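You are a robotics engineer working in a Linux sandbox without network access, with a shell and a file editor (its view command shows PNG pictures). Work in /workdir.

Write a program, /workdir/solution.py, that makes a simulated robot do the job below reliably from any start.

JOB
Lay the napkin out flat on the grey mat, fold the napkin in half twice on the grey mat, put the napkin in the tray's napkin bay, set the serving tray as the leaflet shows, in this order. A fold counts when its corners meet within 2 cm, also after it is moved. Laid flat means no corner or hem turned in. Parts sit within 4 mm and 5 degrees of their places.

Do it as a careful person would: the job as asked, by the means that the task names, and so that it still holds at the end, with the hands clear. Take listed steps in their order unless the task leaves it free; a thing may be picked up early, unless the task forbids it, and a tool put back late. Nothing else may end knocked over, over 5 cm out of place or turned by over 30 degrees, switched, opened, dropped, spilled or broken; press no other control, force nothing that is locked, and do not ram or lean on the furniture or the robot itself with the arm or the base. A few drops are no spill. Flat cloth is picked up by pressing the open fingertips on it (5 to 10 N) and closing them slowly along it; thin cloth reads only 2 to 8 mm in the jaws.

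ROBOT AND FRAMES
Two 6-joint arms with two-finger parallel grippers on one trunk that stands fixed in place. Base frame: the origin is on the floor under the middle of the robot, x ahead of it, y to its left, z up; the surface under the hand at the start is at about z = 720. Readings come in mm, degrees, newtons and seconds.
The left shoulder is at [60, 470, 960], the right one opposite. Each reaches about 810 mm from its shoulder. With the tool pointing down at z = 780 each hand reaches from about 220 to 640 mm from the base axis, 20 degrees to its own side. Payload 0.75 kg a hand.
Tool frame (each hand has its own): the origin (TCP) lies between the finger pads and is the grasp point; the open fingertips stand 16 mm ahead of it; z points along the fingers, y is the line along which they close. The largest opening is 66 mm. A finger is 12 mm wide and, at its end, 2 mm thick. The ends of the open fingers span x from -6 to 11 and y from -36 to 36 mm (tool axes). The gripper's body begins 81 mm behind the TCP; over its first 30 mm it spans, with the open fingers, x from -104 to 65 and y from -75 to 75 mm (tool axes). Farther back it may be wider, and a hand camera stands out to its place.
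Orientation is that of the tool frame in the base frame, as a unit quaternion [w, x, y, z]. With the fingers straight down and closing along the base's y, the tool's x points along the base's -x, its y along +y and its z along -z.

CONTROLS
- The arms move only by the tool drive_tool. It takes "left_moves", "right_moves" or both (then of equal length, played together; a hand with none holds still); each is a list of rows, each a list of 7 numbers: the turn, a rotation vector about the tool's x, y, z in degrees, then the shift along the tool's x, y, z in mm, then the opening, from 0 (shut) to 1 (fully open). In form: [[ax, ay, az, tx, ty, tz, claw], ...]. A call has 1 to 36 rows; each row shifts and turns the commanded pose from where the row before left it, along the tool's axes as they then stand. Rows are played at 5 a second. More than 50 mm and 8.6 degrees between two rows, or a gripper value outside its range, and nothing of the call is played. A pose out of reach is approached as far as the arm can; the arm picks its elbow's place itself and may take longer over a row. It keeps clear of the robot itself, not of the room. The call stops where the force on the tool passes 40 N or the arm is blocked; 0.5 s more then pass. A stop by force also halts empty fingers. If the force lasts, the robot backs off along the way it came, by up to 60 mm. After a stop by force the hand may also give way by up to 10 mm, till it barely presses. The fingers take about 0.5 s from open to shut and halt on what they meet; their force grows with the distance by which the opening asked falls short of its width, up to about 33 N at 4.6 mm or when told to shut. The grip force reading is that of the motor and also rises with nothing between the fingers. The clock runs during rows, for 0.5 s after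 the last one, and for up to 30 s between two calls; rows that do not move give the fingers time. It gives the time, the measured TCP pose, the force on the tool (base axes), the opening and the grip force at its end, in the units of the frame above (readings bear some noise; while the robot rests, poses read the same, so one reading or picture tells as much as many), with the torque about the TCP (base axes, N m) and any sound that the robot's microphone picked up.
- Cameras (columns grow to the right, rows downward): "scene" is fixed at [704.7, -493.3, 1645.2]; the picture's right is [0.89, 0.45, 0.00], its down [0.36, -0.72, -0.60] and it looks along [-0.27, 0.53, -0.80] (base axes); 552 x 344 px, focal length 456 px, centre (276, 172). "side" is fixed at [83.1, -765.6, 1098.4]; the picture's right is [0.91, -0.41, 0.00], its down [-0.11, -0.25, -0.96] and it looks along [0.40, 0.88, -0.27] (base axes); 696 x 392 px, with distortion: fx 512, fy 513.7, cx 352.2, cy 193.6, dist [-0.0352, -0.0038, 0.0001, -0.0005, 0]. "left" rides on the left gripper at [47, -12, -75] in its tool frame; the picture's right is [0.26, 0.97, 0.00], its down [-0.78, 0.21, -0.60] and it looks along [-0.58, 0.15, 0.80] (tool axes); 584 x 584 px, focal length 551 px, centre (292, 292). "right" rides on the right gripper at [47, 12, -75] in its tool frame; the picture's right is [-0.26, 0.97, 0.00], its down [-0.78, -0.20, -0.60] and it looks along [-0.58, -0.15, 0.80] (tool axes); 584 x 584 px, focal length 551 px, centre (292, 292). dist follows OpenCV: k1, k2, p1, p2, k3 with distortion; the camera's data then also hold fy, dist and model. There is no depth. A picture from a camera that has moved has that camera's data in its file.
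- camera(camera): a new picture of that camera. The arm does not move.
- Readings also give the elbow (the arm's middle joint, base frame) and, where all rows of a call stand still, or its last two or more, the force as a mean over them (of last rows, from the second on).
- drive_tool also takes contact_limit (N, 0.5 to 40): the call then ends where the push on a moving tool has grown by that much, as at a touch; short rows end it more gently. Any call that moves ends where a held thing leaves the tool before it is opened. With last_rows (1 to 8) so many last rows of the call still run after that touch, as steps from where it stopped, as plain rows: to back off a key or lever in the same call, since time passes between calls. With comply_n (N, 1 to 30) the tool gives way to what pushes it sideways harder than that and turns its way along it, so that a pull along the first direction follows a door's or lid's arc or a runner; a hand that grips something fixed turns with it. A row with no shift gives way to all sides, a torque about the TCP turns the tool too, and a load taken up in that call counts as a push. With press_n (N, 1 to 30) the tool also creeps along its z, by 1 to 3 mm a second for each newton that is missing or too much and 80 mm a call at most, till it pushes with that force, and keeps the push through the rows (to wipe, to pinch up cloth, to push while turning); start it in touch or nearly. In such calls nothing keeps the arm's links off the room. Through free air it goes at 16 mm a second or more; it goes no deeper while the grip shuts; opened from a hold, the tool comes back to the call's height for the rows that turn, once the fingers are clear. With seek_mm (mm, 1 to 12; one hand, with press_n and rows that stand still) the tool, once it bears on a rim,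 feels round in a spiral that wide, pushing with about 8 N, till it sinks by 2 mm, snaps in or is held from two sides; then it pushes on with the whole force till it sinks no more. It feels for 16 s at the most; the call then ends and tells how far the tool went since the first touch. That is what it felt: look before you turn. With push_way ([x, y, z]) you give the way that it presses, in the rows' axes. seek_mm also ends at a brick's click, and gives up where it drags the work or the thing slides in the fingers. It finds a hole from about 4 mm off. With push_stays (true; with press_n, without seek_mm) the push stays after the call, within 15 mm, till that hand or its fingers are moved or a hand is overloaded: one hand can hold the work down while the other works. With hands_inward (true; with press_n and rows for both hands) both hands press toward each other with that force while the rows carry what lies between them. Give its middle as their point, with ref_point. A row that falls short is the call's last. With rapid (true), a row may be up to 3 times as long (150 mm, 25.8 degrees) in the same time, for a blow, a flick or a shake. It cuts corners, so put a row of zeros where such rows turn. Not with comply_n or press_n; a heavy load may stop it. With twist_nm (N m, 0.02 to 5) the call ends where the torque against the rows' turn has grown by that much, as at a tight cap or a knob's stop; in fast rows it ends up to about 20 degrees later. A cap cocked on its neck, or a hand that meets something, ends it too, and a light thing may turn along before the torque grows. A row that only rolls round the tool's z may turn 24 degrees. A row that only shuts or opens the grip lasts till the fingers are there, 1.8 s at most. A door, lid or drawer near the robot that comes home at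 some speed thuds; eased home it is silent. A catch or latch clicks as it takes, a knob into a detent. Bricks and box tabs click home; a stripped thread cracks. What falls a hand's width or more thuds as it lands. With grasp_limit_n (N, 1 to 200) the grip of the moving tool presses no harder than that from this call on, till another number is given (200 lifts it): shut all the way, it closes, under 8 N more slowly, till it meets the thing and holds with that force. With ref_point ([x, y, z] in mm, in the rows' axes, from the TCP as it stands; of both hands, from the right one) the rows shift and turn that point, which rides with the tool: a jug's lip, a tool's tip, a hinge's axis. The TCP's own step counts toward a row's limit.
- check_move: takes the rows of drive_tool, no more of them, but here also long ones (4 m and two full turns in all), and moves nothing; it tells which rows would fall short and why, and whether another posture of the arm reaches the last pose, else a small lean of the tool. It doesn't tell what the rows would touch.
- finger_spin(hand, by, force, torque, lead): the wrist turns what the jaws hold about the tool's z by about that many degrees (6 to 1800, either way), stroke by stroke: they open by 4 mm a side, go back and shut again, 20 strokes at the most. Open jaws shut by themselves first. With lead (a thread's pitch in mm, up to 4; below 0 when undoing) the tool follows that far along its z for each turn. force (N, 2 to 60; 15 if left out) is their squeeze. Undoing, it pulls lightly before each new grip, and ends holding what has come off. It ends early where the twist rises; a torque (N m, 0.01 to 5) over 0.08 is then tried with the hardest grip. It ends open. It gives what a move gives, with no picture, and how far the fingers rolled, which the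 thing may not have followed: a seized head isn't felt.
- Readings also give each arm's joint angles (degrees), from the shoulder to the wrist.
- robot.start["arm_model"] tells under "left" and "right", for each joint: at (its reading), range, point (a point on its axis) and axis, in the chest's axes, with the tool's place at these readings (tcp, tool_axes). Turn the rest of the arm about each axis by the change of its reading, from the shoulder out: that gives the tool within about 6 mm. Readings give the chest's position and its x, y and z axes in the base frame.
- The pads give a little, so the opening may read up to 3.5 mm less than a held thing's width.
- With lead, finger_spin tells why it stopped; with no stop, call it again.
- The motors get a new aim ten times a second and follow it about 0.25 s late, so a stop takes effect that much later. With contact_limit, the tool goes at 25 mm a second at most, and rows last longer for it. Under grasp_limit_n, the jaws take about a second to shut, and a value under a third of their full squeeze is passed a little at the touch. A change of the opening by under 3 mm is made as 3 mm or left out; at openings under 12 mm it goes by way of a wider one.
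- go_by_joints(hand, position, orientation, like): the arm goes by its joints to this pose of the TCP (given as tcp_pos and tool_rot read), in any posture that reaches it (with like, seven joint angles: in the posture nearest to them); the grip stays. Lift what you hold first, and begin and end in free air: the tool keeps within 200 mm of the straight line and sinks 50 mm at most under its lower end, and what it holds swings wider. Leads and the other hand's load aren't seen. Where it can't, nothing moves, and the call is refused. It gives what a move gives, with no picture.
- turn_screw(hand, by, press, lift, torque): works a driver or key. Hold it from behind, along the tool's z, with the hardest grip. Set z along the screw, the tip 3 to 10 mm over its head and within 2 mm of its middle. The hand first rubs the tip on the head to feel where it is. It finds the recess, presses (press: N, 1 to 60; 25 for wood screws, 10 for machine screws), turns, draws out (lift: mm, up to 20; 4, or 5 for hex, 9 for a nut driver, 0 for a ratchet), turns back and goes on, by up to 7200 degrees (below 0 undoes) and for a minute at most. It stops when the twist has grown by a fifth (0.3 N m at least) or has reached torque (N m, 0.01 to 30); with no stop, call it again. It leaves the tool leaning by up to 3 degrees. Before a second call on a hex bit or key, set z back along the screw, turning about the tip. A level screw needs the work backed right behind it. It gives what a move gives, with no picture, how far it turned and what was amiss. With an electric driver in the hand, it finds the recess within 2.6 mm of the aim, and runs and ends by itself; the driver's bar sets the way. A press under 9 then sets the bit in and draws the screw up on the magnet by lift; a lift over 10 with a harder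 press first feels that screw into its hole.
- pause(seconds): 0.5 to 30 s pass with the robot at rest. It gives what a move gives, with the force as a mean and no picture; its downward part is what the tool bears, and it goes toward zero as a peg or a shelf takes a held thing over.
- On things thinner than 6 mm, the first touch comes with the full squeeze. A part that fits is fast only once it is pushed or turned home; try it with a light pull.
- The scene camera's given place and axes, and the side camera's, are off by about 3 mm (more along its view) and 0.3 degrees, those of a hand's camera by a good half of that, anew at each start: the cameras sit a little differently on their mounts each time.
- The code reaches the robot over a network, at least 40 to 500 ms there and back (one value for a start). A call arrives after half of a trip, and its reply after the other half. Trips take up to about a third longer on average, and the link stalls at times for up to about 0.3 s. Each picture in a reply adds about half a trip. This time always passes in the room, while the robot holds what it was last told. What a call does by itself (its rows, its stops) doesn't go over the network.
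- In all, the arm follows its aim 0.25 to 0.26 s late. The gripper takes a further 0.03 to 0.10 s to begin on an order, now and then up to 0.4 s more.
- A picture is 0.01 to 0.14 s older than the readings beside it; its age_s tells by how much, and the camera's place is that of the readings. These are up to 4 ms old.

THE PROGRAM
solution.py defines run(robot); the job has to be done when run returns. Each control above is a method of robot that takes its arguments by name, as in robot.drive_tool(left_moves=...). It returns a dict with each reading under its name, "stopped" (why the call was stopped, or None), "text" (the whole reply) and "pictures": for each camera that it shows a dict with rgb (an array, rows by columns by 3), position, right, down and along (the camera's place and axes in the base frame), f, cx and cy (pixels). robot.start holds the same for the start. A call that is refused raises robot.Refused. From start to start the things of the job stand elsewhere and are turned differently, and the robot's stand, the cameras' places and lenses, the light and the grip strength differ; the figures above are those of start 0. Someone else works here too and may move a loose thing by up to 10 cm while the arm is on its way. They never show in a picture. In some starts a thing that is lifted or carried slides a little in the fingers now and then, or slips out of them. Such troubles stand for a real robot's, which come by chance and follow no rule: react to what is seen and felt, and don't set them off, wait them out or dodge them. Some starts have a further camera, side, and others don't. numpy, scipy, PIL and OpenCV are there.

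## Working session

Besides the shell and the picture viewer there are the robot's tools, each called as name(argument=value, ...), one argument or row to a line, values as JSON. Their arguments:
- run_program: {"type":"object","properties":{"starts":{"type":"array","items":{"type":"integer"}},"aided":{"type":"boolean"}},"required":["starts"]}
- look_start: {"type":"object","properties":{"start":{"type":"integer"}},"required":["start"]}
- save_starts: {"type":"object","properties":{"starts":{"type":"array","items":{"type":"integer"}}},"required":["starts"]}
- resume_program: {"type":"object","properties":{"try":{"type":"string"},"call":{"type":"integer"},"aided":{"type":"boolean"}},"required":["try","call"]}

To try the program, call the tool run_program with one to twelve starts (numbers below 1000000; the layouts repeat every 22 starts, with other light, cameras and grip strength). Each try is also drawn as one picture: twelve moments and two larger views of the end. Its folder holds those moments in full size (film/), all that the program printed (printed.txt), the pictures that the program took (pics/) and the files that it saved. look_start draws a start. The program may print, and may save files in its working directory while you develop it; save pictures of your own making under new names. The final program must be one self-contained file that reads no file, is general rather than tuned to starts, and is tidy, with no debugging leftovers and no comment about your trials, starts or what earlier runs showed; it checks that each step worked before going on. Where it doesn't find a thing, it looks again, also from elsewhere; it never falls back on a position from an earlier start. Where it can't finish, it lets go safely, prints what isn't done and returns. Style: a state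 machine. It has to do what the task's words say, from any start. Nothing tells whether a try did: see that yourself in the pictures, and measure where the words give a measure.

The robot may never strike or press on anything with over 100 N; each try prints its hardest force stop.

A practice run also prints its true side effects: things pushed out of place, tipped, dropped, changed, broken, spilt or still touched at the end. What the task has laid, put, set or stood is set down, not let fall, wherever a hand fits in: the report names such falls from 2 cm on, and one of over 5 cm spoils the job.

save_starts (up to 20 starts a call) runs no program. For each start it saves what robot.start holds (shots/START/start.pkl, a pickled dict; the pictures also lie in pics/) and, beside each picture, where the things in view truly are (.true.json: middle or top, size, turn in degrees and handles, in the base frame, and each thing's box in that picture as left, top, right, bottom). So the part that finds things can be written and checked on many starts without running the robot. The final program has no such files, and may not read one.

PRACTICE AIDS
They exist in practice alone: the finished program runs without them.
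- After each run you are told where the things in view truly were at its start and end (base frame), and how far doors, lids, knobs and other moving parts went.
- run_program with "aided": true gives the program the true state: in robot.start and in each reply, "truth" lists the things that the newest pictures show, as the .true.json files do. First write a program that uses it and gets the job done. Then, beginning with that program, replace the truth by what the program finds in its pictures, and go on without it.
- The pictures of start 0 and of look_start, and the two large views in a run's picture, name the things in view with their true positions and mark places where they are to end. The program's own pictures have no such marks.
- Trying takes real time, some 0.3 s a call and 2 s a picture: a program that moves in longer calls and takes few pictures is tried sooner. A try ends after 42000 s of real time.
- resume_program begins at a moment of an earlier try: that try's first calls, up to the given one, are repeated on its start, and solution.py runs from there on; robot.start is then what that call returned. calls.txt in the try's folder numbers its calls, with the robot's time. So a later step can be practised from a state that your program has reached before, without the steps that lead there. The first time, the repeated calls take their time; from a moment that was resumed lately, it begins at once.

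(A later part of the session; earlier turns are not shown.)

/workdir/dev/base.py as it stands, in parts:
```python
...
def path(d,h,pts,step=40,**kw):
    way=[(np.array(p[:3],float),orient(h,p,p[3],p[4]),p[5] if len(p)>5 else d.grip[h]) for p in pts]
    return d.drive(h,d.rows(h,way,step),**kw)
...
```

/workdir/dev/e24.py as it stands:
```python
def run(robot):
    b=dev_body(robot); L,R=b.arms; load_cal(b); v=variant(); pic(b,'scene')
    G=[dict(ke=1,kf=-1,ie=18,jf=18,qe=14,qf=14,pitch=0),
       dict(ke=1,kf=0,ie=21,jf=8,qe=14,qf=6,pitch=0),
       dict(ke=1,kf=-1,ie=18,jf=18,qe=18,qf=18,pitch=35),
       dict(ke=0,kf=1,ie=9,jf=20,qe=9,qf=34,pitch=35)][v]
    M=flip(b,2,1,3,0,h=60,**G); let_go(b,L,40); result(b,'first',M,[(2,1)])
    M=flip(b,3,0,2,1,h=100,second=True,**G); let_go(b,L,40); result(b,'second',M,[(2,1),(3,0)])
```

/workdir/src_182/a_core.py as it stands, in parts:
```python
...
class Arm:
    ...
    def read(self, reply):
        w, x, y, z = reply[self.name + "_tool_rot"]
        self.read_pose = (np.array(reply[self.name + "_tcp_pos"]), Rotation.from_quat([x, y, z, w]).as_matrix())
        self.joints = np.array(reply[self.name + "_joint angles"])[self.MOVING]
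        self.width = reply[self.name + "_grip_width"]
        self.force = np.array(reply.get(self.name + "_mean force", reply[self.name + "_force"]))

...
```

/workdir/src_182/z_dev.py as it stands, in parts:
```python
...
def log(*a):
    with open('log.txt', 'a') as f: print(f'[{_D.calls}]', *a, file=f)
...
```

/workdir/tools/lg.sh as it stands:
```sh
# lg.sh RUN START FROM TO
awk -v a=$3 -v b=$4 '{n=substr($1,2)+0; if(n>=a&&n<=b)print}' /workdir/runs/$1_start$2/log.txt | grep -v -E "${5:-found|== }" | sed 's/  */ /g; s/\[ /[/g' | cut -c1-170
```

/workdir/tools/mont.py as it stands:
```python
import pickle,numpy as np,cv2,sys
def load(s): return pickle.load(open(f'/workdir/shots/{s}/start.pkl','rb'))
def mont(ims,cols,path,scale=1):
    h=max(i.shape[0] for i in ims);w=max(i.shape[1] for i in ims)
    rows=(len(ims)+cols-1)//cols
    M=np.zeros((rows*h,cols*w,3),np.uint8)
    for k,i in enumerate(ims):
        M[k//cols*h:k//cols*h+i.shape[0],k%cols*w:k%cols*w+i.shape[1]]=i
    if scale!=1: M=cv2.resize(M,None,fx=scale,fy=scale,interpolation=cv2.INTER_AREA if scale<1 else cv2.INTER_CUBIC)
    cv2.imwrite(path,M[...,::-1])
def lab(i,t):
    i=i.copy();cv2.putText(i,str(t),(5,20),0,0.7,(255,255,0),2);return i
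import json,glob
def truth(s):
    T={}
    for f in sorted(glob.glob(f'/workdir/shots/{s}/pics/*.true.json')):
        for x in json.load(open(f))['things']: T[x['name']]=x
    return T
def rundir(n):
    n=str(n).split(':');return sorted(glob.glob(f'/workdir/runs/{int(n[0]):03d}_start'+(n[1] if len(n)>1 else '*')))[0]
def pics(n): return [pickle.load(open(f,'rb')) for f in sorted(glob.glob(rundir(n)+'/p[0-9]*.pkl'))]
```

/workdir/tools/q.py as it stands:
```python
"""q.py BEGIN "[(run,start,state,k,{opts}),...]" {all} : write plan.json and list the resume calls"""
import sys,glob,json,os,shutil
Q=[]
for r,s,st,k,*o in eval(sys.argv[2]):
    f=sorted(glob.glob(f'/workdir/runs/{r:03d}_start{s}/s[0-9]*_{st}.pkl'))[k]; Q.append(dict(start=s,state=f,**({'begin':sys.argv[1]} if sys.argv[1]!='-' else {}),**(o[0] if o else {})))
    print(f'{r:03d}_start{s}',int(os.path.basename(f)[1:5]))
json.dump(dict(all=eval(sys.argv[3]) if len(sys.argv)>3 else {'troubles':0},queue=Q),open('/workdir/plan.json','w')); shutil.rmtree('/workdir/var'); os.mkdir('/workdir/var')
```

View /workdir/view/m.png

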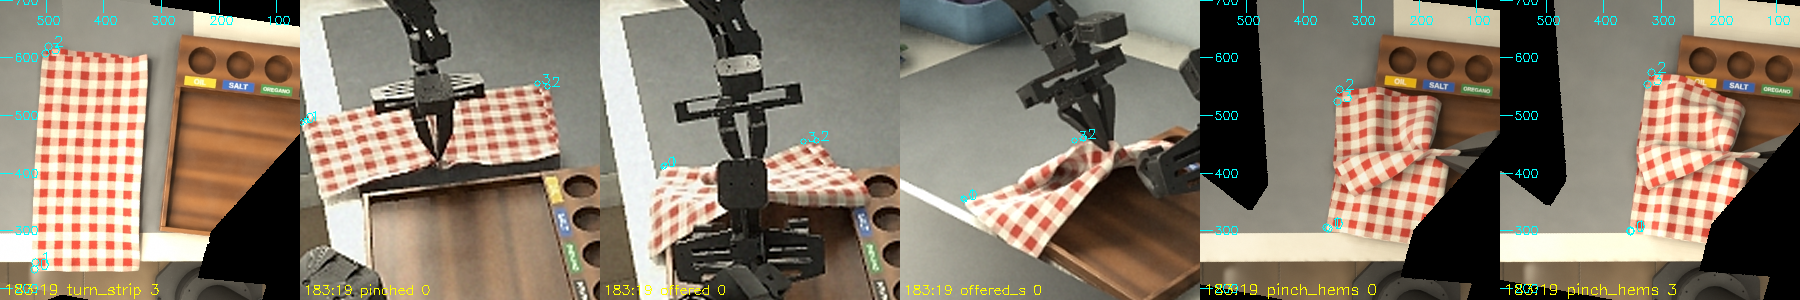

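```bash
cd /workdir && ls dev notes* *.md 2>/dev/null; grep -l -i -E "flip|peel" -r dev src_* runs/*/solution.py 2>/dev/null | head; ls runs/182_start19 | head -30; sed -n '/def turn_strip/,/def check_square/p' src_171/f_cloth.py; sed -n '/def fold_second/,/def check_square/p' src_130/f_cloth.py
```

```text
dev:
base.py
c1.py
e1.py
e10.py
e11.py
e12.py
e13.py
e14.py
e15.py
e16.py
e17.py
e18.py
e19.py
e2.py
e20.py
e21.py
e22.py
e23.py
e24.py
e25.py
e26.py
e27.py
e28.py
e29.py
e3.py
e30.py
e31.py
e32.py
e33.py
e34.py
e35.py
e36.py
e37.py
e38.py
e39.py
e4.py
e40.py
e41.py
e42.py
e5.py
e6.py
e7.py
e8.py
e9.py
lib1.py
lib2.py
main.py
s1.py
toss.py
x.py
x1.py
x_fold.py
x_trace.py
dev/e24.py
dev/lib2.py
runs/047_start10/solution.py
runs/048_start10/solution.py
runs/049_start10/solution.py
runs/050_start10/solution.py
runs/051_start10/solution.py
runs/052_start10/solution.py
runs/053_start10/solution.py
runs/054_start10/solution.py
calls.txt
film
film.png
log.txt
p000.pkl
p001.pkl
p002.pkl
p003.pkl
p004.pkl
p005.pkl
p006.pkl
p007.pkl
p008.pkl
p009.pkl
p010.pkl
p011.pkl
p012.pkl
p013.pkl
pics
printed.txt
s0166_turn_strip.pkl
s0192_hand_over_fold.pkl
s0220_pinch_hems.pkl
solution.py
text.txt
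    def turn_strip(self):
        """Turn and slide the strip until it points at the tray, with room to be folded toward it."""
        goal = np.array([max(self.mat.corners[:, 0].min() + 150, 420), self.clear_edge() + O('room', 335), TABLE])
        for _ in range(6):
            napkin = self.look_at_folded((NAPKIN / 2, NAPKIN))
            frame = napkin.frame
            log('   yaw', round(frame.yaw), 'goal', goal)  #D
            if abs(frame.yaw) > 12:
                self.swing(frame, -frame.yaw, goal)
            elif np.any(np.abs(frame.own(goal)) > (45, 20)):
                self.pull(napkin, goal - frame.middle)
            else:
                self.strip = napkin
                return "fold_second"
        raise Trouble("the strip cannot be turned")

    def fold_second(self):
        """Pinch the strip's middle and carry it over the near half, which turns over under the far one."""
        body, left, corners = self.body, self.left, self.strip.corners()
        way = unit(corners[:2].sum(0) - corners[2:].sum(0))
        yaw = bearing(way) + 90
        rel('start', way)  #D
        spot = self.pinch_middle(corners.mean(0) + heading(yaw) * O('off', 0), yaw, 0, JAW, newtons=12, ridge=26)
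        rel('pinched', way)  #D
        keys = O('keys', ((0, 80, 0), (70, 140, 8), (130, 150, 18), (190, 130, 28), (245, 90, 38), (280, 45, 40), (300, 14, 40)))
        stops = [left.poised(at(spot + way * run, TABLE + height), facing(yaw, 0, pitch)) for run, height, pitch in keys]
        body.go(left, *stops[:3], speed=O('speed', 100)); nap('top'); stops = stops[3:]  #D
        body.go(left, *stops, speed=O('speed', 100))
        nap('laid2')  #D
        if not left.holds:
            raise Trouble("the napkin slipped from the hand")
        body.let_go(left, way * 15)
        self.napkin_place, self.napkin_yaw = spot + way * (keys[-1][0] - 60), bearing(-way)
        return "check_square"

    def check_square(self):
    def fold_second(self):
        """Pinch the strip's middle, lift it and draw it down taut toward the tray."""
        body, left = self.body, self.left
        corners = self.strip.corners()
        along = unit(corners[2] - corners[1])
        across = np.cross(along, UP)
        spot = corners[1:3].mean(0) - across * O('in2', NAPKIN / 4)
        body.pinch(left, spot + along * O('bias2', 0), left.standing(spot, bearing(across)), O('open2', JAW), O('n2', 12), first=O('first2', JAW))
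        nap('pinched')  #D
        end = np.array([np.clip(self.bay.middle[0], self.mat.corners[:, 0].min() + 125, 520), self.clear_edge() + 35, TABLE])
        back = heading(90)

        def stop(run, height, pitch):
            return left.poised(end + back * run + UP * height, facing(O('yaw2', 0), 0, pitch * np.cos(np.radians(O('yaw2', 0)))))

        body.go(left, left.poised(at(spot, TABLE + 100), left.pose[1]), left.poised(at(spot, TABLE + 215), left.pose[1]),
                stop(370, 215, 0), speed=110)
        body.wait(0.5)
        nap('hang2')  #D
        body.go(left, *[stop(*key) for key in O('lay2', ((340, 170, 10), (250, 145, 25), (140, 110, 38), (60, 60, 40), (0, 14, 40)))], speed=90)
        nap('laid2')  #D
        if not left.holds:
            raise Trouble("the napkin slipped from the hand")
        body.let_go(left, -back * 15)
        self.napkin_place = end + back * NAPKIN / 4
        return "check_square"

    def check_square(self):
```

```bash
cd /workdir && grep -n -i -E "flip|peel" dev/e24.py dev/lib2.py | cut -c1-200; for f in dev/e2[5-9].py dev/e3?.py dev/e4?.py; do echo -n "$f: "; grep -m1 -E '^"""|^#' $f | cut -c1-150; echo; done | grep -v '^$' | head -30; ls -d runs/* | awk -F/ '{print $2}' | sed -n '45,75p' | tr '\n' ' '; cat dev/x_fold.py | head -60
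```

```text
dev/e24.py:7:    M=flip(b,2,1,3,0,h=60,**G); let_go(b,L,40); result(b,'first',M,[(2,1)])
dev/e24.py:8:    M=flip(b,3,0,2,1,h=100,second=True,**G); let_go(b,L,40); result(b,'second',M,[(2,1),(3,0)])
dev/lib2.py:19:def flip(b,a,t,o,ot,ke,kf,ie,jf,qe,qf,h,pitch=0,second=False,opening=36,end=12,want=None):
dev/e25.py: 
dev/e26.py: 
dev/e27.py: 
dev/e28.py: 
dev/e29.py: 
dev/e30.py: 
dev/e31.py: 
dev/e32.py: 
dev/e33.py: 
dev/e34.py: 
dev/e35.py: 
dev/e36.py: 
dev/e37.py: 
dev/e38.py: 
dev/e39.py: 
dev/e40.py: 
dev/e41.py: 
dev/e42.py: 
039_start10 040_start10 041_start10 042_start10 043_start10 044_start10 045_start10 046_start10 047_start10 048_start10 049_start10 050_start10 051_start10 052_start10 053_start10 054_start10 055_start10 056_start10 057_start10 058_start10 059_start10 060_start10 061_start10 062_start10 063_start10 064_start10 065_start10 066_start10 067_start10 068_start10 069_start10 def _place(self):
    self.napkin_yaw = self.strip.frame.yaw; napkin = self.strip
    for _ in range(4):
        frame = napkin.frame; goal = np.array([450, 465, TABLE])
        if abs(frame.yaw) > 10: self.swing(frame, -frame.yaw, goal)
        elif norm(goal - frame.middle) > 30: self.pull(napkin, goal - frame.middle)
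        else: break
        napkin = self.strip = self.look_at_folded((NAPKIN / 2, NAPKIN))
    return 'pivot'
def rel(tag, way):
    c = corners(); c = (c - c.mean(0)) @ np.array([np.cross(way, UP), way, UP]).T
    log('   rel', tag, '(crease,way,up)', np.round(c).astype(int).tolist())
def _pivot(self):
    body, left = self.body, self.left
    corners = self.strip.corners()
    way = unit(corners[1] + corners[0] - corners[2] - corners[3]); across = np.cross(UP, way)
    spot = corners.mean(0) + across * O('off', 0) + way * O('bias', 0)
    rel('start', way)
    body.pinch(left, spot, left.standing(spot, bearing(across)), O('open2', JAW), O('n2', 12), ridge=O('ridge', 26))
    nap('pinched'); rel('pinched', way)
    def stop(run, height, pitch): return left.poised(at(spot + way * run, TABLE + height), facing(bearing(across), 0, pitch))
    keys = O('keys', ((15, 50, 0), (50, 100, 0), (100, 130, 0), (146, 138, 10), (190, 135, 20), (230, 118, 30), (270, 80, 40), (300, 40, 40), (315, 16, 40)))
    body.go(left, *[stop(*k) for k in keys[:4]], speed=O('speed', 100)); nap('top'); log('   tips', left.tips - spot); rel('top', way)
    body.go(left, *[stop(*k) for k in keys[4:6]], speed=O('speed', 100)); nap('past'); log('   tips', left.tips - spot)
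    body.go(left, *[stop(*k) for k in keys[6:]], speed=O('speed', 100)); nap('laid'); rel('laid', way)
    body.let_go(left, way * 15)
    self.look_down(spot + way * (keys[-1][0] - 60), 400, beyond=np.inf); rel('end', way)
    return 'flap'
Job.place, Job.pivot, Job.flap = _place, _pivot, lambda self: None
def _over_p(self):
    body, left = self.body, self.left
    C, P, P2, C2 = self.strip.corners()
    u, v = unit(C2 - C), unit(P - C)
    a, b = O('in_u', 26), O('in_v', 47); spot = P + u * a - v * b; yaw = bearing(u)
    first, last, height, low = O('first', 15), O('last', -40), O('h', 130), O('low', 16)
    goal = P2 - u * O('to_u', 20) - v * O('to_v', 16)
    rel('start', u)
    body.pinch(left, spot, left.standing(spot, yaw, first), O('open2', JAW), O('n2', 12), ridge=O('ridge', 26))
    nap('pinched'); rel('pinched', u)
    stops = [left.poised(at(spot + (goal - spot) * (1 - np.cos(np.radians(t))) / 2, TABLE + low * t / 180 + height * np.sin(np.radians(t))),
                         facing(yaw, first + (last - first) * t / 180)) for t in (25, 55, 90, 125, 155, 180)]
    body.go(left, *stops[:3], speed=O('speed', 120)); nap('top')
    body.go(left, *stops[3:], speed=O('speed', 120)); nap('down'); rel('down', u)
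    log('   pinch w', left.width, 'F', left.tips - goal)
    body.grip(left, 30, 3)
    body.go(left, (left.place + u * 25 + 30 * UP, None, None), (left.place + u * 25 + 90 * UP, None, JAW), speed=140)
    nap('free')
    self.look_down((C2 + P2) / 2 - u * 100, 400, beyond=np.inf); rel('end', u)
    return 'flap'
Job.over_p = _over_p
def _hang(self):
    body, left = self.body, self.left
    corners = self.strip.corners()
    way = unit(corners[1] + corners[0] - corners[2] - corners[3]); across = np.cross(UP, way)
    spot = corners.mean(0) + across * O('off', 0) + way * O('bias', 0)
    rel('start', way)
    body.pinch(left, spot, left.standing(spot, bearing(across)), O('open2', JAW), O('n2', 12), ridge=O('ridge', 26))
    nap('pinched'); rel('pinched', way)
    def stop(run, height, pitch): return left.poised(at(spot + way * run, TABLE + height), facing(bearing(across), 0, pitch))
    keys = O('keys', ((0, 100, 0), (0, 205, 0), (-110, 205, 0), (-80, 165, 10), (0, 140, 25), (90, 105, 38), (170, 60, 40), (225, 14, 40)))
```

```bash
cd /workdir && for f in $(grep -l "'over_p'" runs/1[3-8]*/log.txt); do echo $f; grep -E "options|rel (down|end)|pinch \[" $f | sed 's/.*begin//; s/(crease,way,up)//' | cut -c1-150; done; sed -n 19,45p dev/lib2.py | cut -c1-220; sed -n 60,200p dev/x_fold.py | grep def
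```

```text
runs/143_start6/log.txt
': 'over_p', 'side': 1}
[246]    pinch [498.8 273.1 725.8] tips [-1.6  0.6  0.1] w 3.2 F [-3.5  1.7 14.5]
[254]    rel down  [[-6, 16, -10], [7, -6, 4], [5, -17, 16], [-5, 8, -10]]
[260]    rel end  [[-12, 15, -9], [11, -5, 4], [14, -17, 16], [-12, 6, -10]]
runs/144_start6/log.txt
': 'over_p', 'side': 1, 'h': 80, 'n2': 6, 'in_u': 34}
[240]    pinch [500.1 280.7 725.7] tips [ 1.6 -0.5  0.1] w 2.9 F [-3.4  1.8  9.1]
[248]    rel down  [[-6, 23, -16], [7, -15, 13], [3, -22, 21], [-5, 13, -17]]
[254]    rel end  [[-18, 13, -12], [9, -11, 4], [26, -5, 22], [-17, 3, -14]]
runs/145_start6/log.txt
': 'over_p', 'in_v': 93, 'to_v': 93, 'h': 150, 'to_u': 15, 'first': 30, 'last': -45}
[246]    pinch [452.7 273.6 728.1] tips [1.7 1.5 0. ] w 4.0 F [-3.5  2.6 12.6]
[254]    rel down  [[43, 32, -17], [-40, -24, 17], [-49, -29, 16], [46, 21, -17]]
[260]    rel end  [[41, 34, -15], [-39, -28, 11], [-45, -31, 19], [44, 24, -15]]
runs/146_start6/log.txt
': 'over_p', 'in_v': 70, 'to_v': 70, 'h': 150, 'to_u': 15, 'first': 30, 'last': -45}
[248]    pinch [475.7 274.2 728.2] tips [-2.6  2.2  0.4] w 2.9 F [-6.1  4.  13.9]
[256]    rel down  [[17, 20, -21], [-22, -6, 23], [-12, -25, 19], [18, 11, -21]]
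[262]    rel end  [[5, 26, -6], [-10, -12, 10], [-1, -30, 4], [6, 16, -8]]
runs/147_start6/log.txt
': 'over_p', 'in_v': 47, 'to_v': 36, 'h': 160, 'to_u': 10, 'first': 30, 'last': -45}
[246]    pinch [498.7 273.1 728.1] tips [-0.2  0.5  0.4] w 3.6 F [-4.1  2.5 12.7]
[254]    rel down  [[1, 10, -20], [-1, -5, 15], [-2, -8, 25], [2, 2, -21]]
[260]    rel end  [[-3, -31, -4], [-2, 41, -4], [8, 30, 12], [-2, -39, -5]]
def flip(b,a,t,o,ot,ke,kf,ie,jf,qe,qf,h,pitch=0,second=False,opening=36,end=12,want=None):
    """corner a to corner t; closing along ke*e+kf*f; pinch at ie,jf; set at qe,qf"""
    L=b.left; c=corners(); e,f=hems(c,a,ot if second else t,o)
    if second: f=np.cross(UP,e); f*=np.sign(f@(c[t]-c[a]))
    E=unit(at(c[ot]-c[t],0)); F=np.cross(UP,E); F*=-np.sign(F@(c[t]-c[a]))
    p=c[a]+e*ie+f*jf; k=ke*e+kf*f; K=ke*E+kf*F
    rot=wrap(bearing(K)-bearing(k),180)
    yaw=near_yaw(L,p,bearing(k)+90,(L.azimuth(p)+(0 if want is None else want))-rot/2)
    if not pinch2(b,p,yaw,opening): raise Trouble('missed')
    q=c[t]+E*qe+F*qf
    s=arc(b,q,yaw,yaw+rot,h,c[o] if second else None,end=end,axis=np.cross(-UP,F),pitch=pitch)
    pic(b,'scene','set'); c=corners(); tip=L.place+L.pose[1][:,2]*TIP; M=np.array([E,F,UP])
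    print('held: tips',M@(tip-c[t]),'corner',M@(c[a]-c[t]),'w',L.width)
    return M
def result(b,tag,M,pairs,c0=(470,480),h=500):
    overhead(b,c0,tag,h=h,back=40); c=corners()
    print('RESULT',tag,[(M@(c[a]-at(c[t],721))).round().tolist() for a,t in pairs],flush=True)
def peek(b,tag,M,a,o):
    pic(b,'scene',tag); L=b.left; tip=L.place+L.pose[1][:,2]*TIP
    print(f'  [{_D.calls}]',tag,'tips',(M@(tip-o)).round(),'corner',(M@(corners()[a]-o)).round(),'w',L.width,flush=True)
def hook(b,a,t,o,ot,second,h,qf=45,pitch=0,slack=0,jf=20,ie=9,opening=36):
    L=b.left; c=corners(); e=unit(at(c[o]-c[a],0)); f=np.cross(UP,e); f*=np.sign(f@(c[t]-c[a]))
    E=unit(at(c[ot]-c[t],0)); F=np.cross(UP,E); F*=-np.sign(F@(c[t]-c[a]))
    p=c[a]+e*ie+f*jf; rot=wrap(bearing(F)-bearing(f),180); yaw=near_yaw(L,p,bearing(e),L.azimuth(p)-rot/2)
    if not pinch2(b,p,yaw,opening): raise Trouble('missed')
    p=at(L.place+L.pose[1][:,2]*TIP,TABLE); q=at(c[t]+E*ie+F*qf,TABLE); S=[]; axis=np.cross(-UP,F)
    for s,z in ((0.06,0.4*h),(0.2,0.8*h),(0.4,h),(0.6,h),(0.8,0.8*h),(0.95,0.35*h+8),(1,12)):
def _rehang(self):
    def stop(run, height, pitch): return left.poised(at(spot + way * run, TABLE + height), facing(bearing(u), pitch))
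def _watch(self):
    def look(): pic(body, left, 'w!'); log('   rel w', left.width, left.tips - spot, left.force)
```

```bash
cd /workdir && python3 tools/row.py "143 144 145 147" 6 "pinched top down free @over_p:0" "(450,450,760)" "(280,640,300,660)" 300
```

```text
(no output)
```

View /workdir/view/m.png

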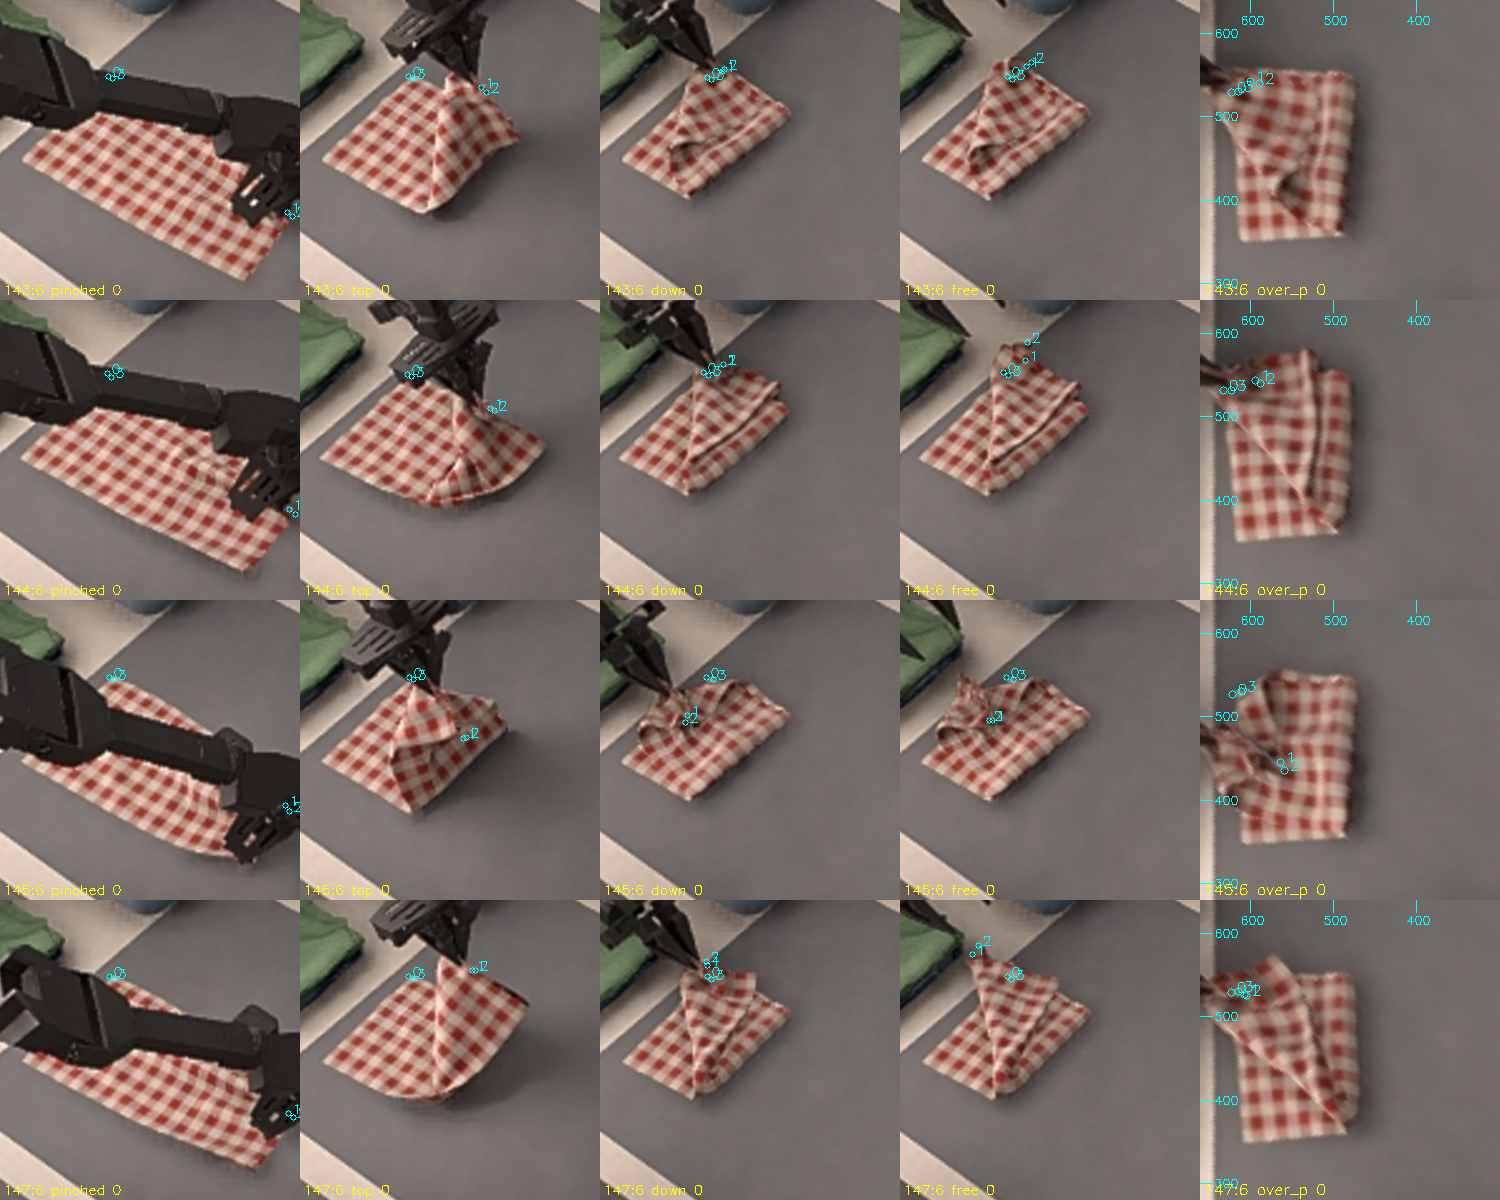

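```bash
cd /workdir && python3 tools/q.py turn_strip "[(159,6,'settle_strip',0,{'side':1,'until':'stow'})]"
```

```text
159_start6 235
```

resume_program(
  try="159_start6",
  call=235,
  aided=true,
)

```text
start 6: the program ran to its end; ended at 523 s after 66 calls; force stops 0; side effects: table napkin is still touched; picture: runs/184_start6/film.png
truly, at the start (base frame, mm): napkin middle [356.0, -28.0, 747.0], its own corners [[263.0, 68.0, 727.0], [301.0, -100.0, 727.0], [350.0, -38.0, 797.0], [444.0, 70.0, 727.0]], 21% lying open; grey mat top [518.0, 370.0, 720.0], turned -90.0 degrees; tray's napkin bay top [345.0, -21.0, 726.0], turned -89.0 degrees; serving tray middle [385.0, -20.0, 730.0], turned -89.0 degrees; oil cruet middle [603.0, -199.0, 767.0], turned 83.0 degrees; yellow stopper middle [549.0, -279.0, 733.0], turned 86.0 degrees; salt pot middle [442.0, -247.0, 743.0], turned -38.0 degrees; blue lid middle [480.0, -364.0, 732.0], turned -91.0 degrees; oregano pot middle [357.0, -249.0, 743.0], turned -5.0 degrees; green lid middle [341.0, -349.0, 732.0], turned -11.0 degrees; pepper pot middle [275.0, -221.0, 743.0], turned 3.0 degrees; black lid middle [250.0, -316.0, 732.0], turned 95.0 degrees; caper jar middle [443.0, -525.0, 753.0], turned -90.0 degrees; olive oil tin middle [312.0, -525.0, 740.0], turned 0.0 degrees; sea salt box middle [533.0, -520.0, 740.0], turned -86.0 degrees; shipping label middle [593.0, -645.0, 795.0], turned -90.0 degrees
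truly, at the end (base frame, mm): napkin middle [415.0, 233.0, 742.0], its own corners [[302.0, 321.0, 722.0], [560.0, 273.0, 721.0], [572.0, 263.0, 721.0], [294.0, 326.0, 722.0]], 32% lying open; grey mat top [518.0, 370.0, 720.0], turned -90.0 degrees; tray's napkin bay top [345.0, -21.0, 726.0], turned -89.0 degrees; serving tray middle [385.0, -20.0, 730.0], turned -89.0 degrees; oil cruet middle [603.0, -199.0, 767.0], turned 83.0 degrees; yellow stopper middle [549.0, -279.0, 733.0], turned 86.0 degrees; salt pot middle [442.0, -247.0, 743.0], turned -38.0 degrees; blue lid middle [480.0, -364.0, 732.0], turned -91.0 degrees; oregano pot middle [357.0, -249.0, 743.0], turned -5.0 degrees; green lid middle [341.0, -349.0, 732.0], turned -11.0 degrees; pepper pot middle [275.0, -221.0, 743.0], turned 3.0 degrees; black lid middle [250.0, -316.0, 732.0], turned 95.0 degrees
truly, parts that move: brown carton left wall turns from 90 (shut) to 0 (open) degrees: 2 at the start, 2 to 2 on the way, 2 at the end
pinch_hems: the left hand cannot stand at [282. 197. 721.]
```

```bash
cd /workdir && sh tools/lg.sh 184 6 151 400 "views"
```

```text
[235] options {'troubles': 0, 'start': 6, 'state': '/workdir/runs/159_start6/s0235_settle_strip.pkl', 'begin': 'turn_strip', 'side': 1, 'until': 'stow'}
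[235] == turn_strip t=0 real=0
[239] seen NAP [[589, 452, 721], [432, 117, 734], [421, 116, 735], [585, 446, 721]] open 0.51 top 736.0 gaps [370, 11, 368, 7, 375, 363]
[239] yaw -26 on mat False cost 602.0 282.0 draw (506+446j) (379+510j) 32.0 to (395+359j)
[250] seen NAP [[455, 560, 721], [484, 187, 721], [476, 179, 721], [455, 553, 721]] open 0.5 top 735.0 gaps [374, 11, 374, 7, 381, 367]
[250] yaw 4 on mat True cost 462.0 149.0 draw (405+211j) (640+197j) 48.0 to (520+291j)
[261] seen NAP [[421, 475, 721], [700, 230, 721], [700, 218, 721], [426, 469, 721]] open 0.51 top 740.0 gaps [371, 12, 371, 7, 379, 363]
[261] yaw 48 on mat True cost 243.0 120.0 draw (404+383j) (280+292j) 32.0 to (430+266j)
[272] seen NAP [[256, 391, 721], [624, 328, 721], [631, 318, 721], [263, 389, 721]] open 0.51 top 740.0 gaps [373, 12, 374, 7, 382, 366]
[272] yaw 80 on mat True cost 89.0 122.0 draw (292+297j) (263+302j) 0.0 to (412+275j)
[272] == hand_over_fold t=475.6 real=149
[272] rel start (crease,way,up) [[1, 191, 0], [3, -183, 0], [-5, -191, 0], [1, 183, 0]]
[274] line off -5.4 aside 0.0
[285] pinch [422.5 205.1 725. ] tips [1.7 0.1 0.1] w 2.1 F [-2.8 1.9 8.2]
[287] pinched NAP [[266, 366, 722], [615, 310, 721], [628, 303, 721], [264, 375, 722]] open 0.46 top 742.0 gaps [353, 14, 371, 9, 367, 356]
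[291] offered NAP [[302, 324, 722], [572, 290, 721], [586, 284, 721], [294, 329, 722]] open 0.34 top 830.0 gaps [272, 15, 295, 9, 286, 280]
[297] closed right [418.9 180.7 801.4] lean 64.4 side 16.6 yaw 75.9 w 4.9 F [-3.3 -6.4 4.4]
[299] == pinch_hems t=519.5 real=310
[301] seen NAP [[302, 321, 722], [560, 273, 721], [572, 263, 721], [294, 326, 722]] open 0.32 top 829.0 gaps [262, 15, 285, 9, 276, 271]
[301] corners [590.9 277.7 721. ] [304.2 327.8 721. ] 291
[301] draw out [329.2 300.9 721. ] [281.6 196.8 721. ] 48
[301] !! pinch_hems the left hand cannot stand at [282. 197. 721.]
[301] == end t=523.0 real=324
```

```bash
cd /workdir && python3 tools/row.py "184" 6 "@turn_strip:3 pinched offered offered_s at! @pinch_hems:0" "(430,250,760)" "(200,660,20,480)" 300
```

```text
(no output)
```

View /workdir/view/m.png

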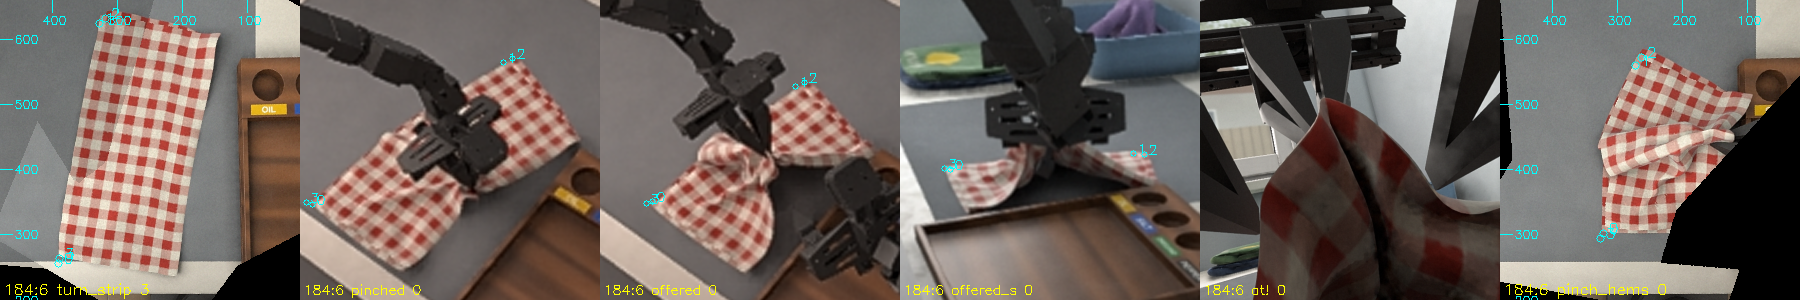

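```bash
cd /workdir && for f in runs/1[2-8]*/log.txt; do if grep -q "rel end" $f; then echo -n "$(echo $f | cut -d/ -f2) "; grep options $f | sed "s/.*pkl'//; s/'//g; s/ //g" | cut -c1-130 | tr '\n' ' '; grep -E "rel end" $f | sed 's/.*up)//; s/ //g' | tr '\n' ' '; echo; fi; done
```

```text
142_start6 ,begin:place,side:1} [[-7,-5,1],[-21,48,-1],[-20,46,-2],[48,-89,2]] 
143_start6 ,begin:over_p,side:1} [[-12,15,-9],[11,-5,4],[14,-17,16],[-12,6,-10]] 
144_start6 ,begin:over_p,side:1,h:80,n2:6,in_u:34} [[-18,13,-12],[9,-11,4],[26,-5,22],[-17,3,-14]] 
145_start6 ,begin:over_p,in_v:93,to_v:93,h:150,to_u:15,first:30,last:-45} [[41,34,-15],[-39,-28,11],[-45,-31,19],[44,24,-15]] 
146_start6 ,begin:over_p,in_v:70,to_v:70,h:150,to_u:15,first:30,last:-45} [[5,26,-6],[-10,-12,10],[-1,-30,4],[6,16,-8]] 
147_start6 ,begin:over_p,in_v:47,to_v:36,h:160,to_u:10,first:30,last:-45} [[-3,-31,-4],[-2,41,-4],[8,30,12],[-2,-39,-5]] 
153_start6 ,begin:rehang,in_v:86,to_v:86,h:120,in_u:20,to_u:64,first:30,last:-45} [[9,31,-7],[-5,-3,17],[-11,-50,-3],[8,23,-7]] [[9,-2,-1],[0,-8,5],[-10,6,-2],[1,5,-2]] 
154_start6 ,begin:hang} [[-21,4,0],[2,8,0],[14,-6,0],[5,-5,2]] 
155_start6 ,bias:-4,keys:[[0,60,0],[0,120,0],[40,152,0],[90,160,10],[150,145,20],[200,110,30],[235,65,40],[255,16,40]]} [[3,-9,0],[10,10,-2],[-2,-11,0],[-11,10,2]] 
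156_start6 ,begin:hang,keys:[[0,90,0],[-110,150,-15],[-170,140,-25],[-120,195,0],[-30,190,10],[60,140,25],[140,95,38],[200,50,40],[240,14,40] [[-8,-3,0],[0,15,0],[4,-5,0],[4,-7,2]] 
157_start6 ,begin:hang,keys:[[0,90,0],[-110,150,-15],[-170,140,-25],[-120,195,0],[-30,190,10],[60,140,25],[140,95,38],[200,50,40],[240,14,40] [[37,-15,-4],[-35,21,-4],[-9,0,-7],[6,-6,16]] 
158_start6 ,begin:hang,keys:[[0,90,0],[-110,150,-15],[-170,140,-25],[-120,195,0],[-30,190,10],[60,140,25],[140,95,38],[200,50,40],[240,14,40] [[-10,-9,2],[2,17,-4],[4,-9,-4],[3,2,6]] 
161_start19 } [[-2,-11,5],[4,-13,2],[0,17,-4],[-2,8,-4]] 
177_start19 ,begin:pinch_strip,keys:[[0,80,0],[80,150,8],[150,170,15],[200,152,25],[250,108,35],[290,55,40],[310,14,40]],cuts:[3,1,1],side:1,u [[-11,-12,2],[-6,8,0],[-7,-12,0],[25,16,-2]] 
```

```bash
cd /workdir && for r in 155:6 156:6 161:19 177:19 158:6; do python3 - <<E
import sys;sys.path.insert(0,'tools')
from geo import *
print('$r',[(p['tag'],p['state'][:6]) for p in pics('$r')][-12:])
E
done | cut -c1-330; grep -h options runs/15[68]_start6/log.txt | cut -c100-400; grep -h -E "rel|gaps" runs/161_start19/log.txt | tail -6 | cut -c1-200
```

```text
155:6 [('ridge_s', 'pivot'), ('ridge', 'pivot'), ('pinched_s', 'pivot'), ('pinched', 'pivot'), ('top_s', 'pivot'), ('top', 'pivot'), ('past_s', 'pivot'), ('past', 'pivot'), ('laid_s', 'pivot'), ('laid', 'pivot'), ('down', 'pivot')]
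156:6 [('ridge_s', 'hang'), ('ridge', 'hang'), ('pinched_s', 'hang'), ('pinched', 'hang'), ('top_s', 'hang'), ('top', 'hang'), ('past_s', 'hang'), ('past', 'hang'), ('laid_s', 'hang'), ('laid', 'hang'), ('down', 'hang')]
161:19 [('down', 'turn_s'), ('down', 'turn_s'), ('line!', 'fold_s'), ('ridge_s', 'fold_s'), ('ridge', 'fold_s'), ('pinched_s', 'fold_s'), ('pinched', 'fold_s'), ('top_s', 'fold_s'), ('top', 'fold_s'), ('laid2_s', 'fold_s'), ('laid2', 'fold_s'), ('down', 'check_')]
177:19 [('top', 'fold_s'), ('top_s', 'fold_s'), ('top', 'fold_s'), ('laid2_s', 'fold_s'), ('laid2', 'fold_s'), ('down', 'check_'), ('pinched3_s', 'stow'), ('pinched3', 'stow'), ('in_s', 'stow'), ('in', 'stow'), ('down', 'check_'), ('down', 'check_')]
158:6 [('ridge_s', 'hang'), ('ridge', 'hang'), ('pinched_s', 'hang'), ('pinched', 'hang'), ('top_s', 'hang'), ('top', 'hang'), ('past_s', 'hang'), ('past', 'hang'), ('laid_s', 'hang'), ('laid', 'hang'), ('down', 'hang')]
.pkl', 'begin': 'hang', 'keys': [[0, 90, 0], [-110, 150, -15], [-170, 140, -25], [-120, 195, 0], [-30, 190, 10], [60, 140, 25], [140, 95, 38], [200, 50, 40], [240, 14, 40]]}
.pkl', 'begin': 'hang', 'keys': [[0, 90, 0], [-110, 150, -15], [-170, 140, -25], [-120, 195, 0], [-30, 190, 10], [60, 140, 25], [140, 95, 38], [200, 50, 40], [240, 14, 40]]}
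[209]    rel pinched (crease,way,up) [[-3, -154, 1], [-2, -149, -2], [4, 159, -2], [1, 143, 4]]
[212] top NAP [[538, 537, 723], [529, 534, 721], [536, 490, 721], [539, 506, 722]] open 0.09 top 893.0 gaps [9, 44, 16, 31, 47, 29]
[215] laid2 NAP [[537, 477, 730], [530, 478, 728], [535, 449, 721], [538, 458, 721]] open 0.23 top 762.0 gaps [7, 30, 9, 21, 29, 22]
[219]    seen NAP [[536, 477, 730], [530, 479, 727], [535, 449, 721], [537, 458, 721]] open 0.24 top 740.0 gaps [7, 31, 9, 21, 29, 22]
[219] square NAP [[536, 477, 730], [530, 479, 727], [535, 449, 721], [537, 458, 721]] open 0.24 top 740.0 gaps [7, 31, 9, 21, 29, 22]
[219]    rel end (crease,way,up) [[-2, -11, 5], [4, -13, 2], [0, 17, -4], [-2, 8, -4]]
```

```bash
cd /workdir && python3 tools/row.py "155" 6 "pinched top top_s past @pivot:0" "(450,400,790)" "(300,620,180,500)" 280; cp view/m.png view/a.png; python3 tools/row.py "154 156 158" 6 "pinched top top_s past @hang:0" "(450,450,790)" "(300,620,180,500)" 280; cp view/m.png view/b.png; python3 tools/row.py "161" 19 "pinched top top_s laid2 @check_square:0" "(450,430,790)" "(300,620,220,540)" 280; python3 -c "
import cv2,numpy as np
cv2.imwrite('view/m.png',np.vstack([cv2.imread(f'view/{n}.png') for n in 'abm']))"
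```

```text
(no output)
```

View /workdir/view/m.png

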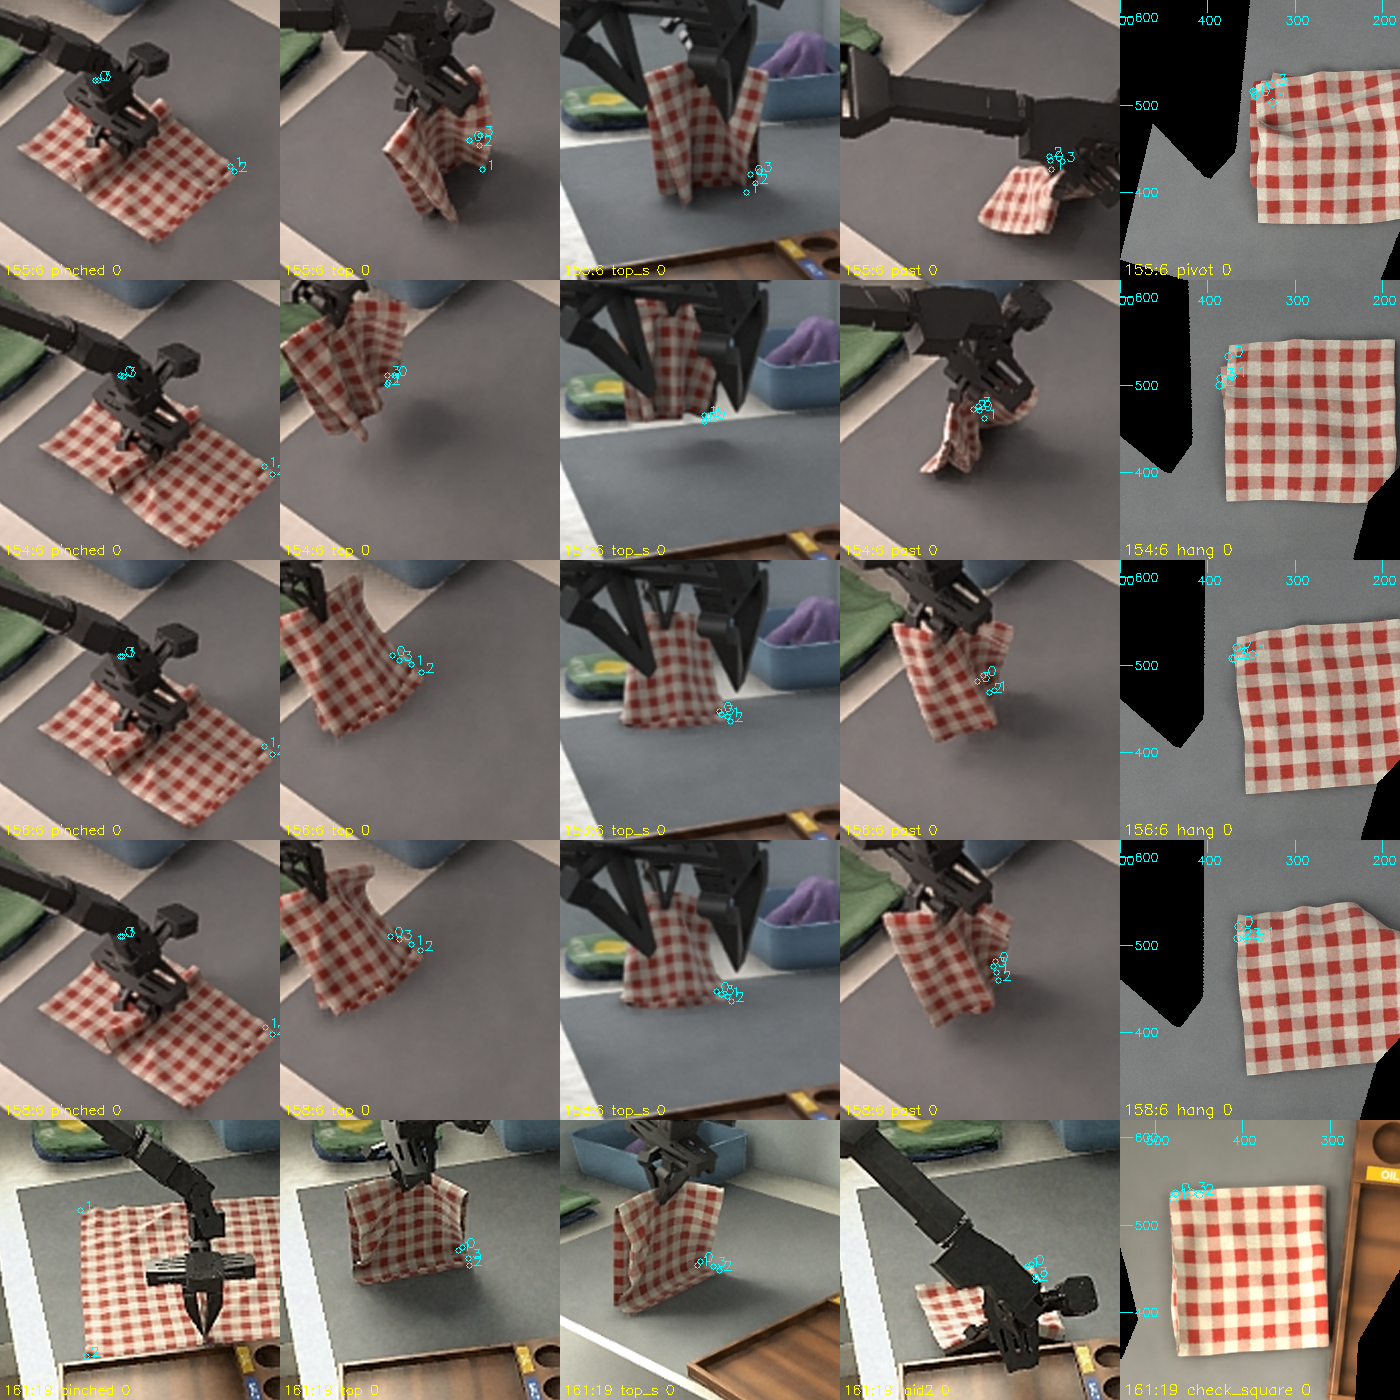

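```bash
cd /workdir && python3 - <<'E'
import glob,re,numpy as np
for f in sorted(glob.glob('runs/1[4-7]*/log.txt')):
    L=open(f).read().split('\n');out=[]
    for i,l in enumerate(L):
        if 'ridge NAP' in l:
            prev=[x for x in L[:i] if ' NAP ' in x][-1:];nxt=[x for x in L[i:] if 'pinched NAP' in x][:1]
            w=[x for x in L[i:] if '  pinch [' in x][:1]
            out.append([re.search(r'gaps (.*)',x)[1].replace(' ','') for x in prev+[l]+nxt]+[re.search(r'w [\d.]+',x)[0] for x in w])
    if out and 'over_p' not in L[0]: print(f.split('/')[1],out[0])
E
ls runs/161_start19/s0* runs/177_start19/s0*
```

```text
142_start6 ['[371,11,372,9,381,362]', '[336,10,338,8,346,328]', '[294,12,305,2,306,293]', 'w 9.7']
148_start6 ['[333,10,335,8,343,325]', 'w 8.9']
149_start6 ['[335,9,337,7,344,328]', 'w 7.8']
150_start6 ['[364,10,366,8,374,356]', 'w 8.9']
153_start6 ['[365,10,365,9,374,356]', '[372,12,372,8,380,364]', 'w 2.3']
154_start6 ['[333,10,335,8,343,325]', '[295,18,309,4,313,291]', 'w 2.9']
155_start6 ['[335,11,337,8,345,327]', '[284,12,292,4,296,280]', 'w 2.5']
156_start6 ['[333,10,335,8,343,325]', '[295,18,310,3,313,292]', 'w 2.3']
157_start6 ['[349,10,350,9,359,340]', '[314,14,323,5,328,309]', 'w 3.2']
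158_start6 ['[333,10,335,8,343,325]', '[296,17,310,3,313,293]', 'w 2.3']
159_start6 ['[365,12,367,7,374,358]', '[331,13,334,7,341,324]']
161_start19 ['[12,373,14,373,385,361]', '[10,339,13,338,349,328]', '[5,308,17,297,313,292]', 'w 2.4']
177_start19 ['[10,339,14,337,349,327]', '[6,297,17,287,303,281]', 'w 2.6']
runs/161_start19/s0095_hand_over_hem.pkl
runs/161_start19/s0123_pinch_hem.pkl
runs/161_start19/s0135_fold_first.pkl
runs/161_start19/s0151_settle_strip.pkl
runs/161_start19/s0166_turn_strip.pkl
runs/161_start19/s0192_fold_second.pkl
runs/161_start19/s0217_check_square.pkl
runs/177_start19/s0192_pinch_strip.pkl
runs/177_start19/s0207_fold_second.pkl
runs/177_start19/s0221_check_square.pkl
runs/177_start19/s0223_stow.pkl
runs/177_start19/s0237_check_bay.pkl
runs/177_start19/s0241_find_parts.pkl
```

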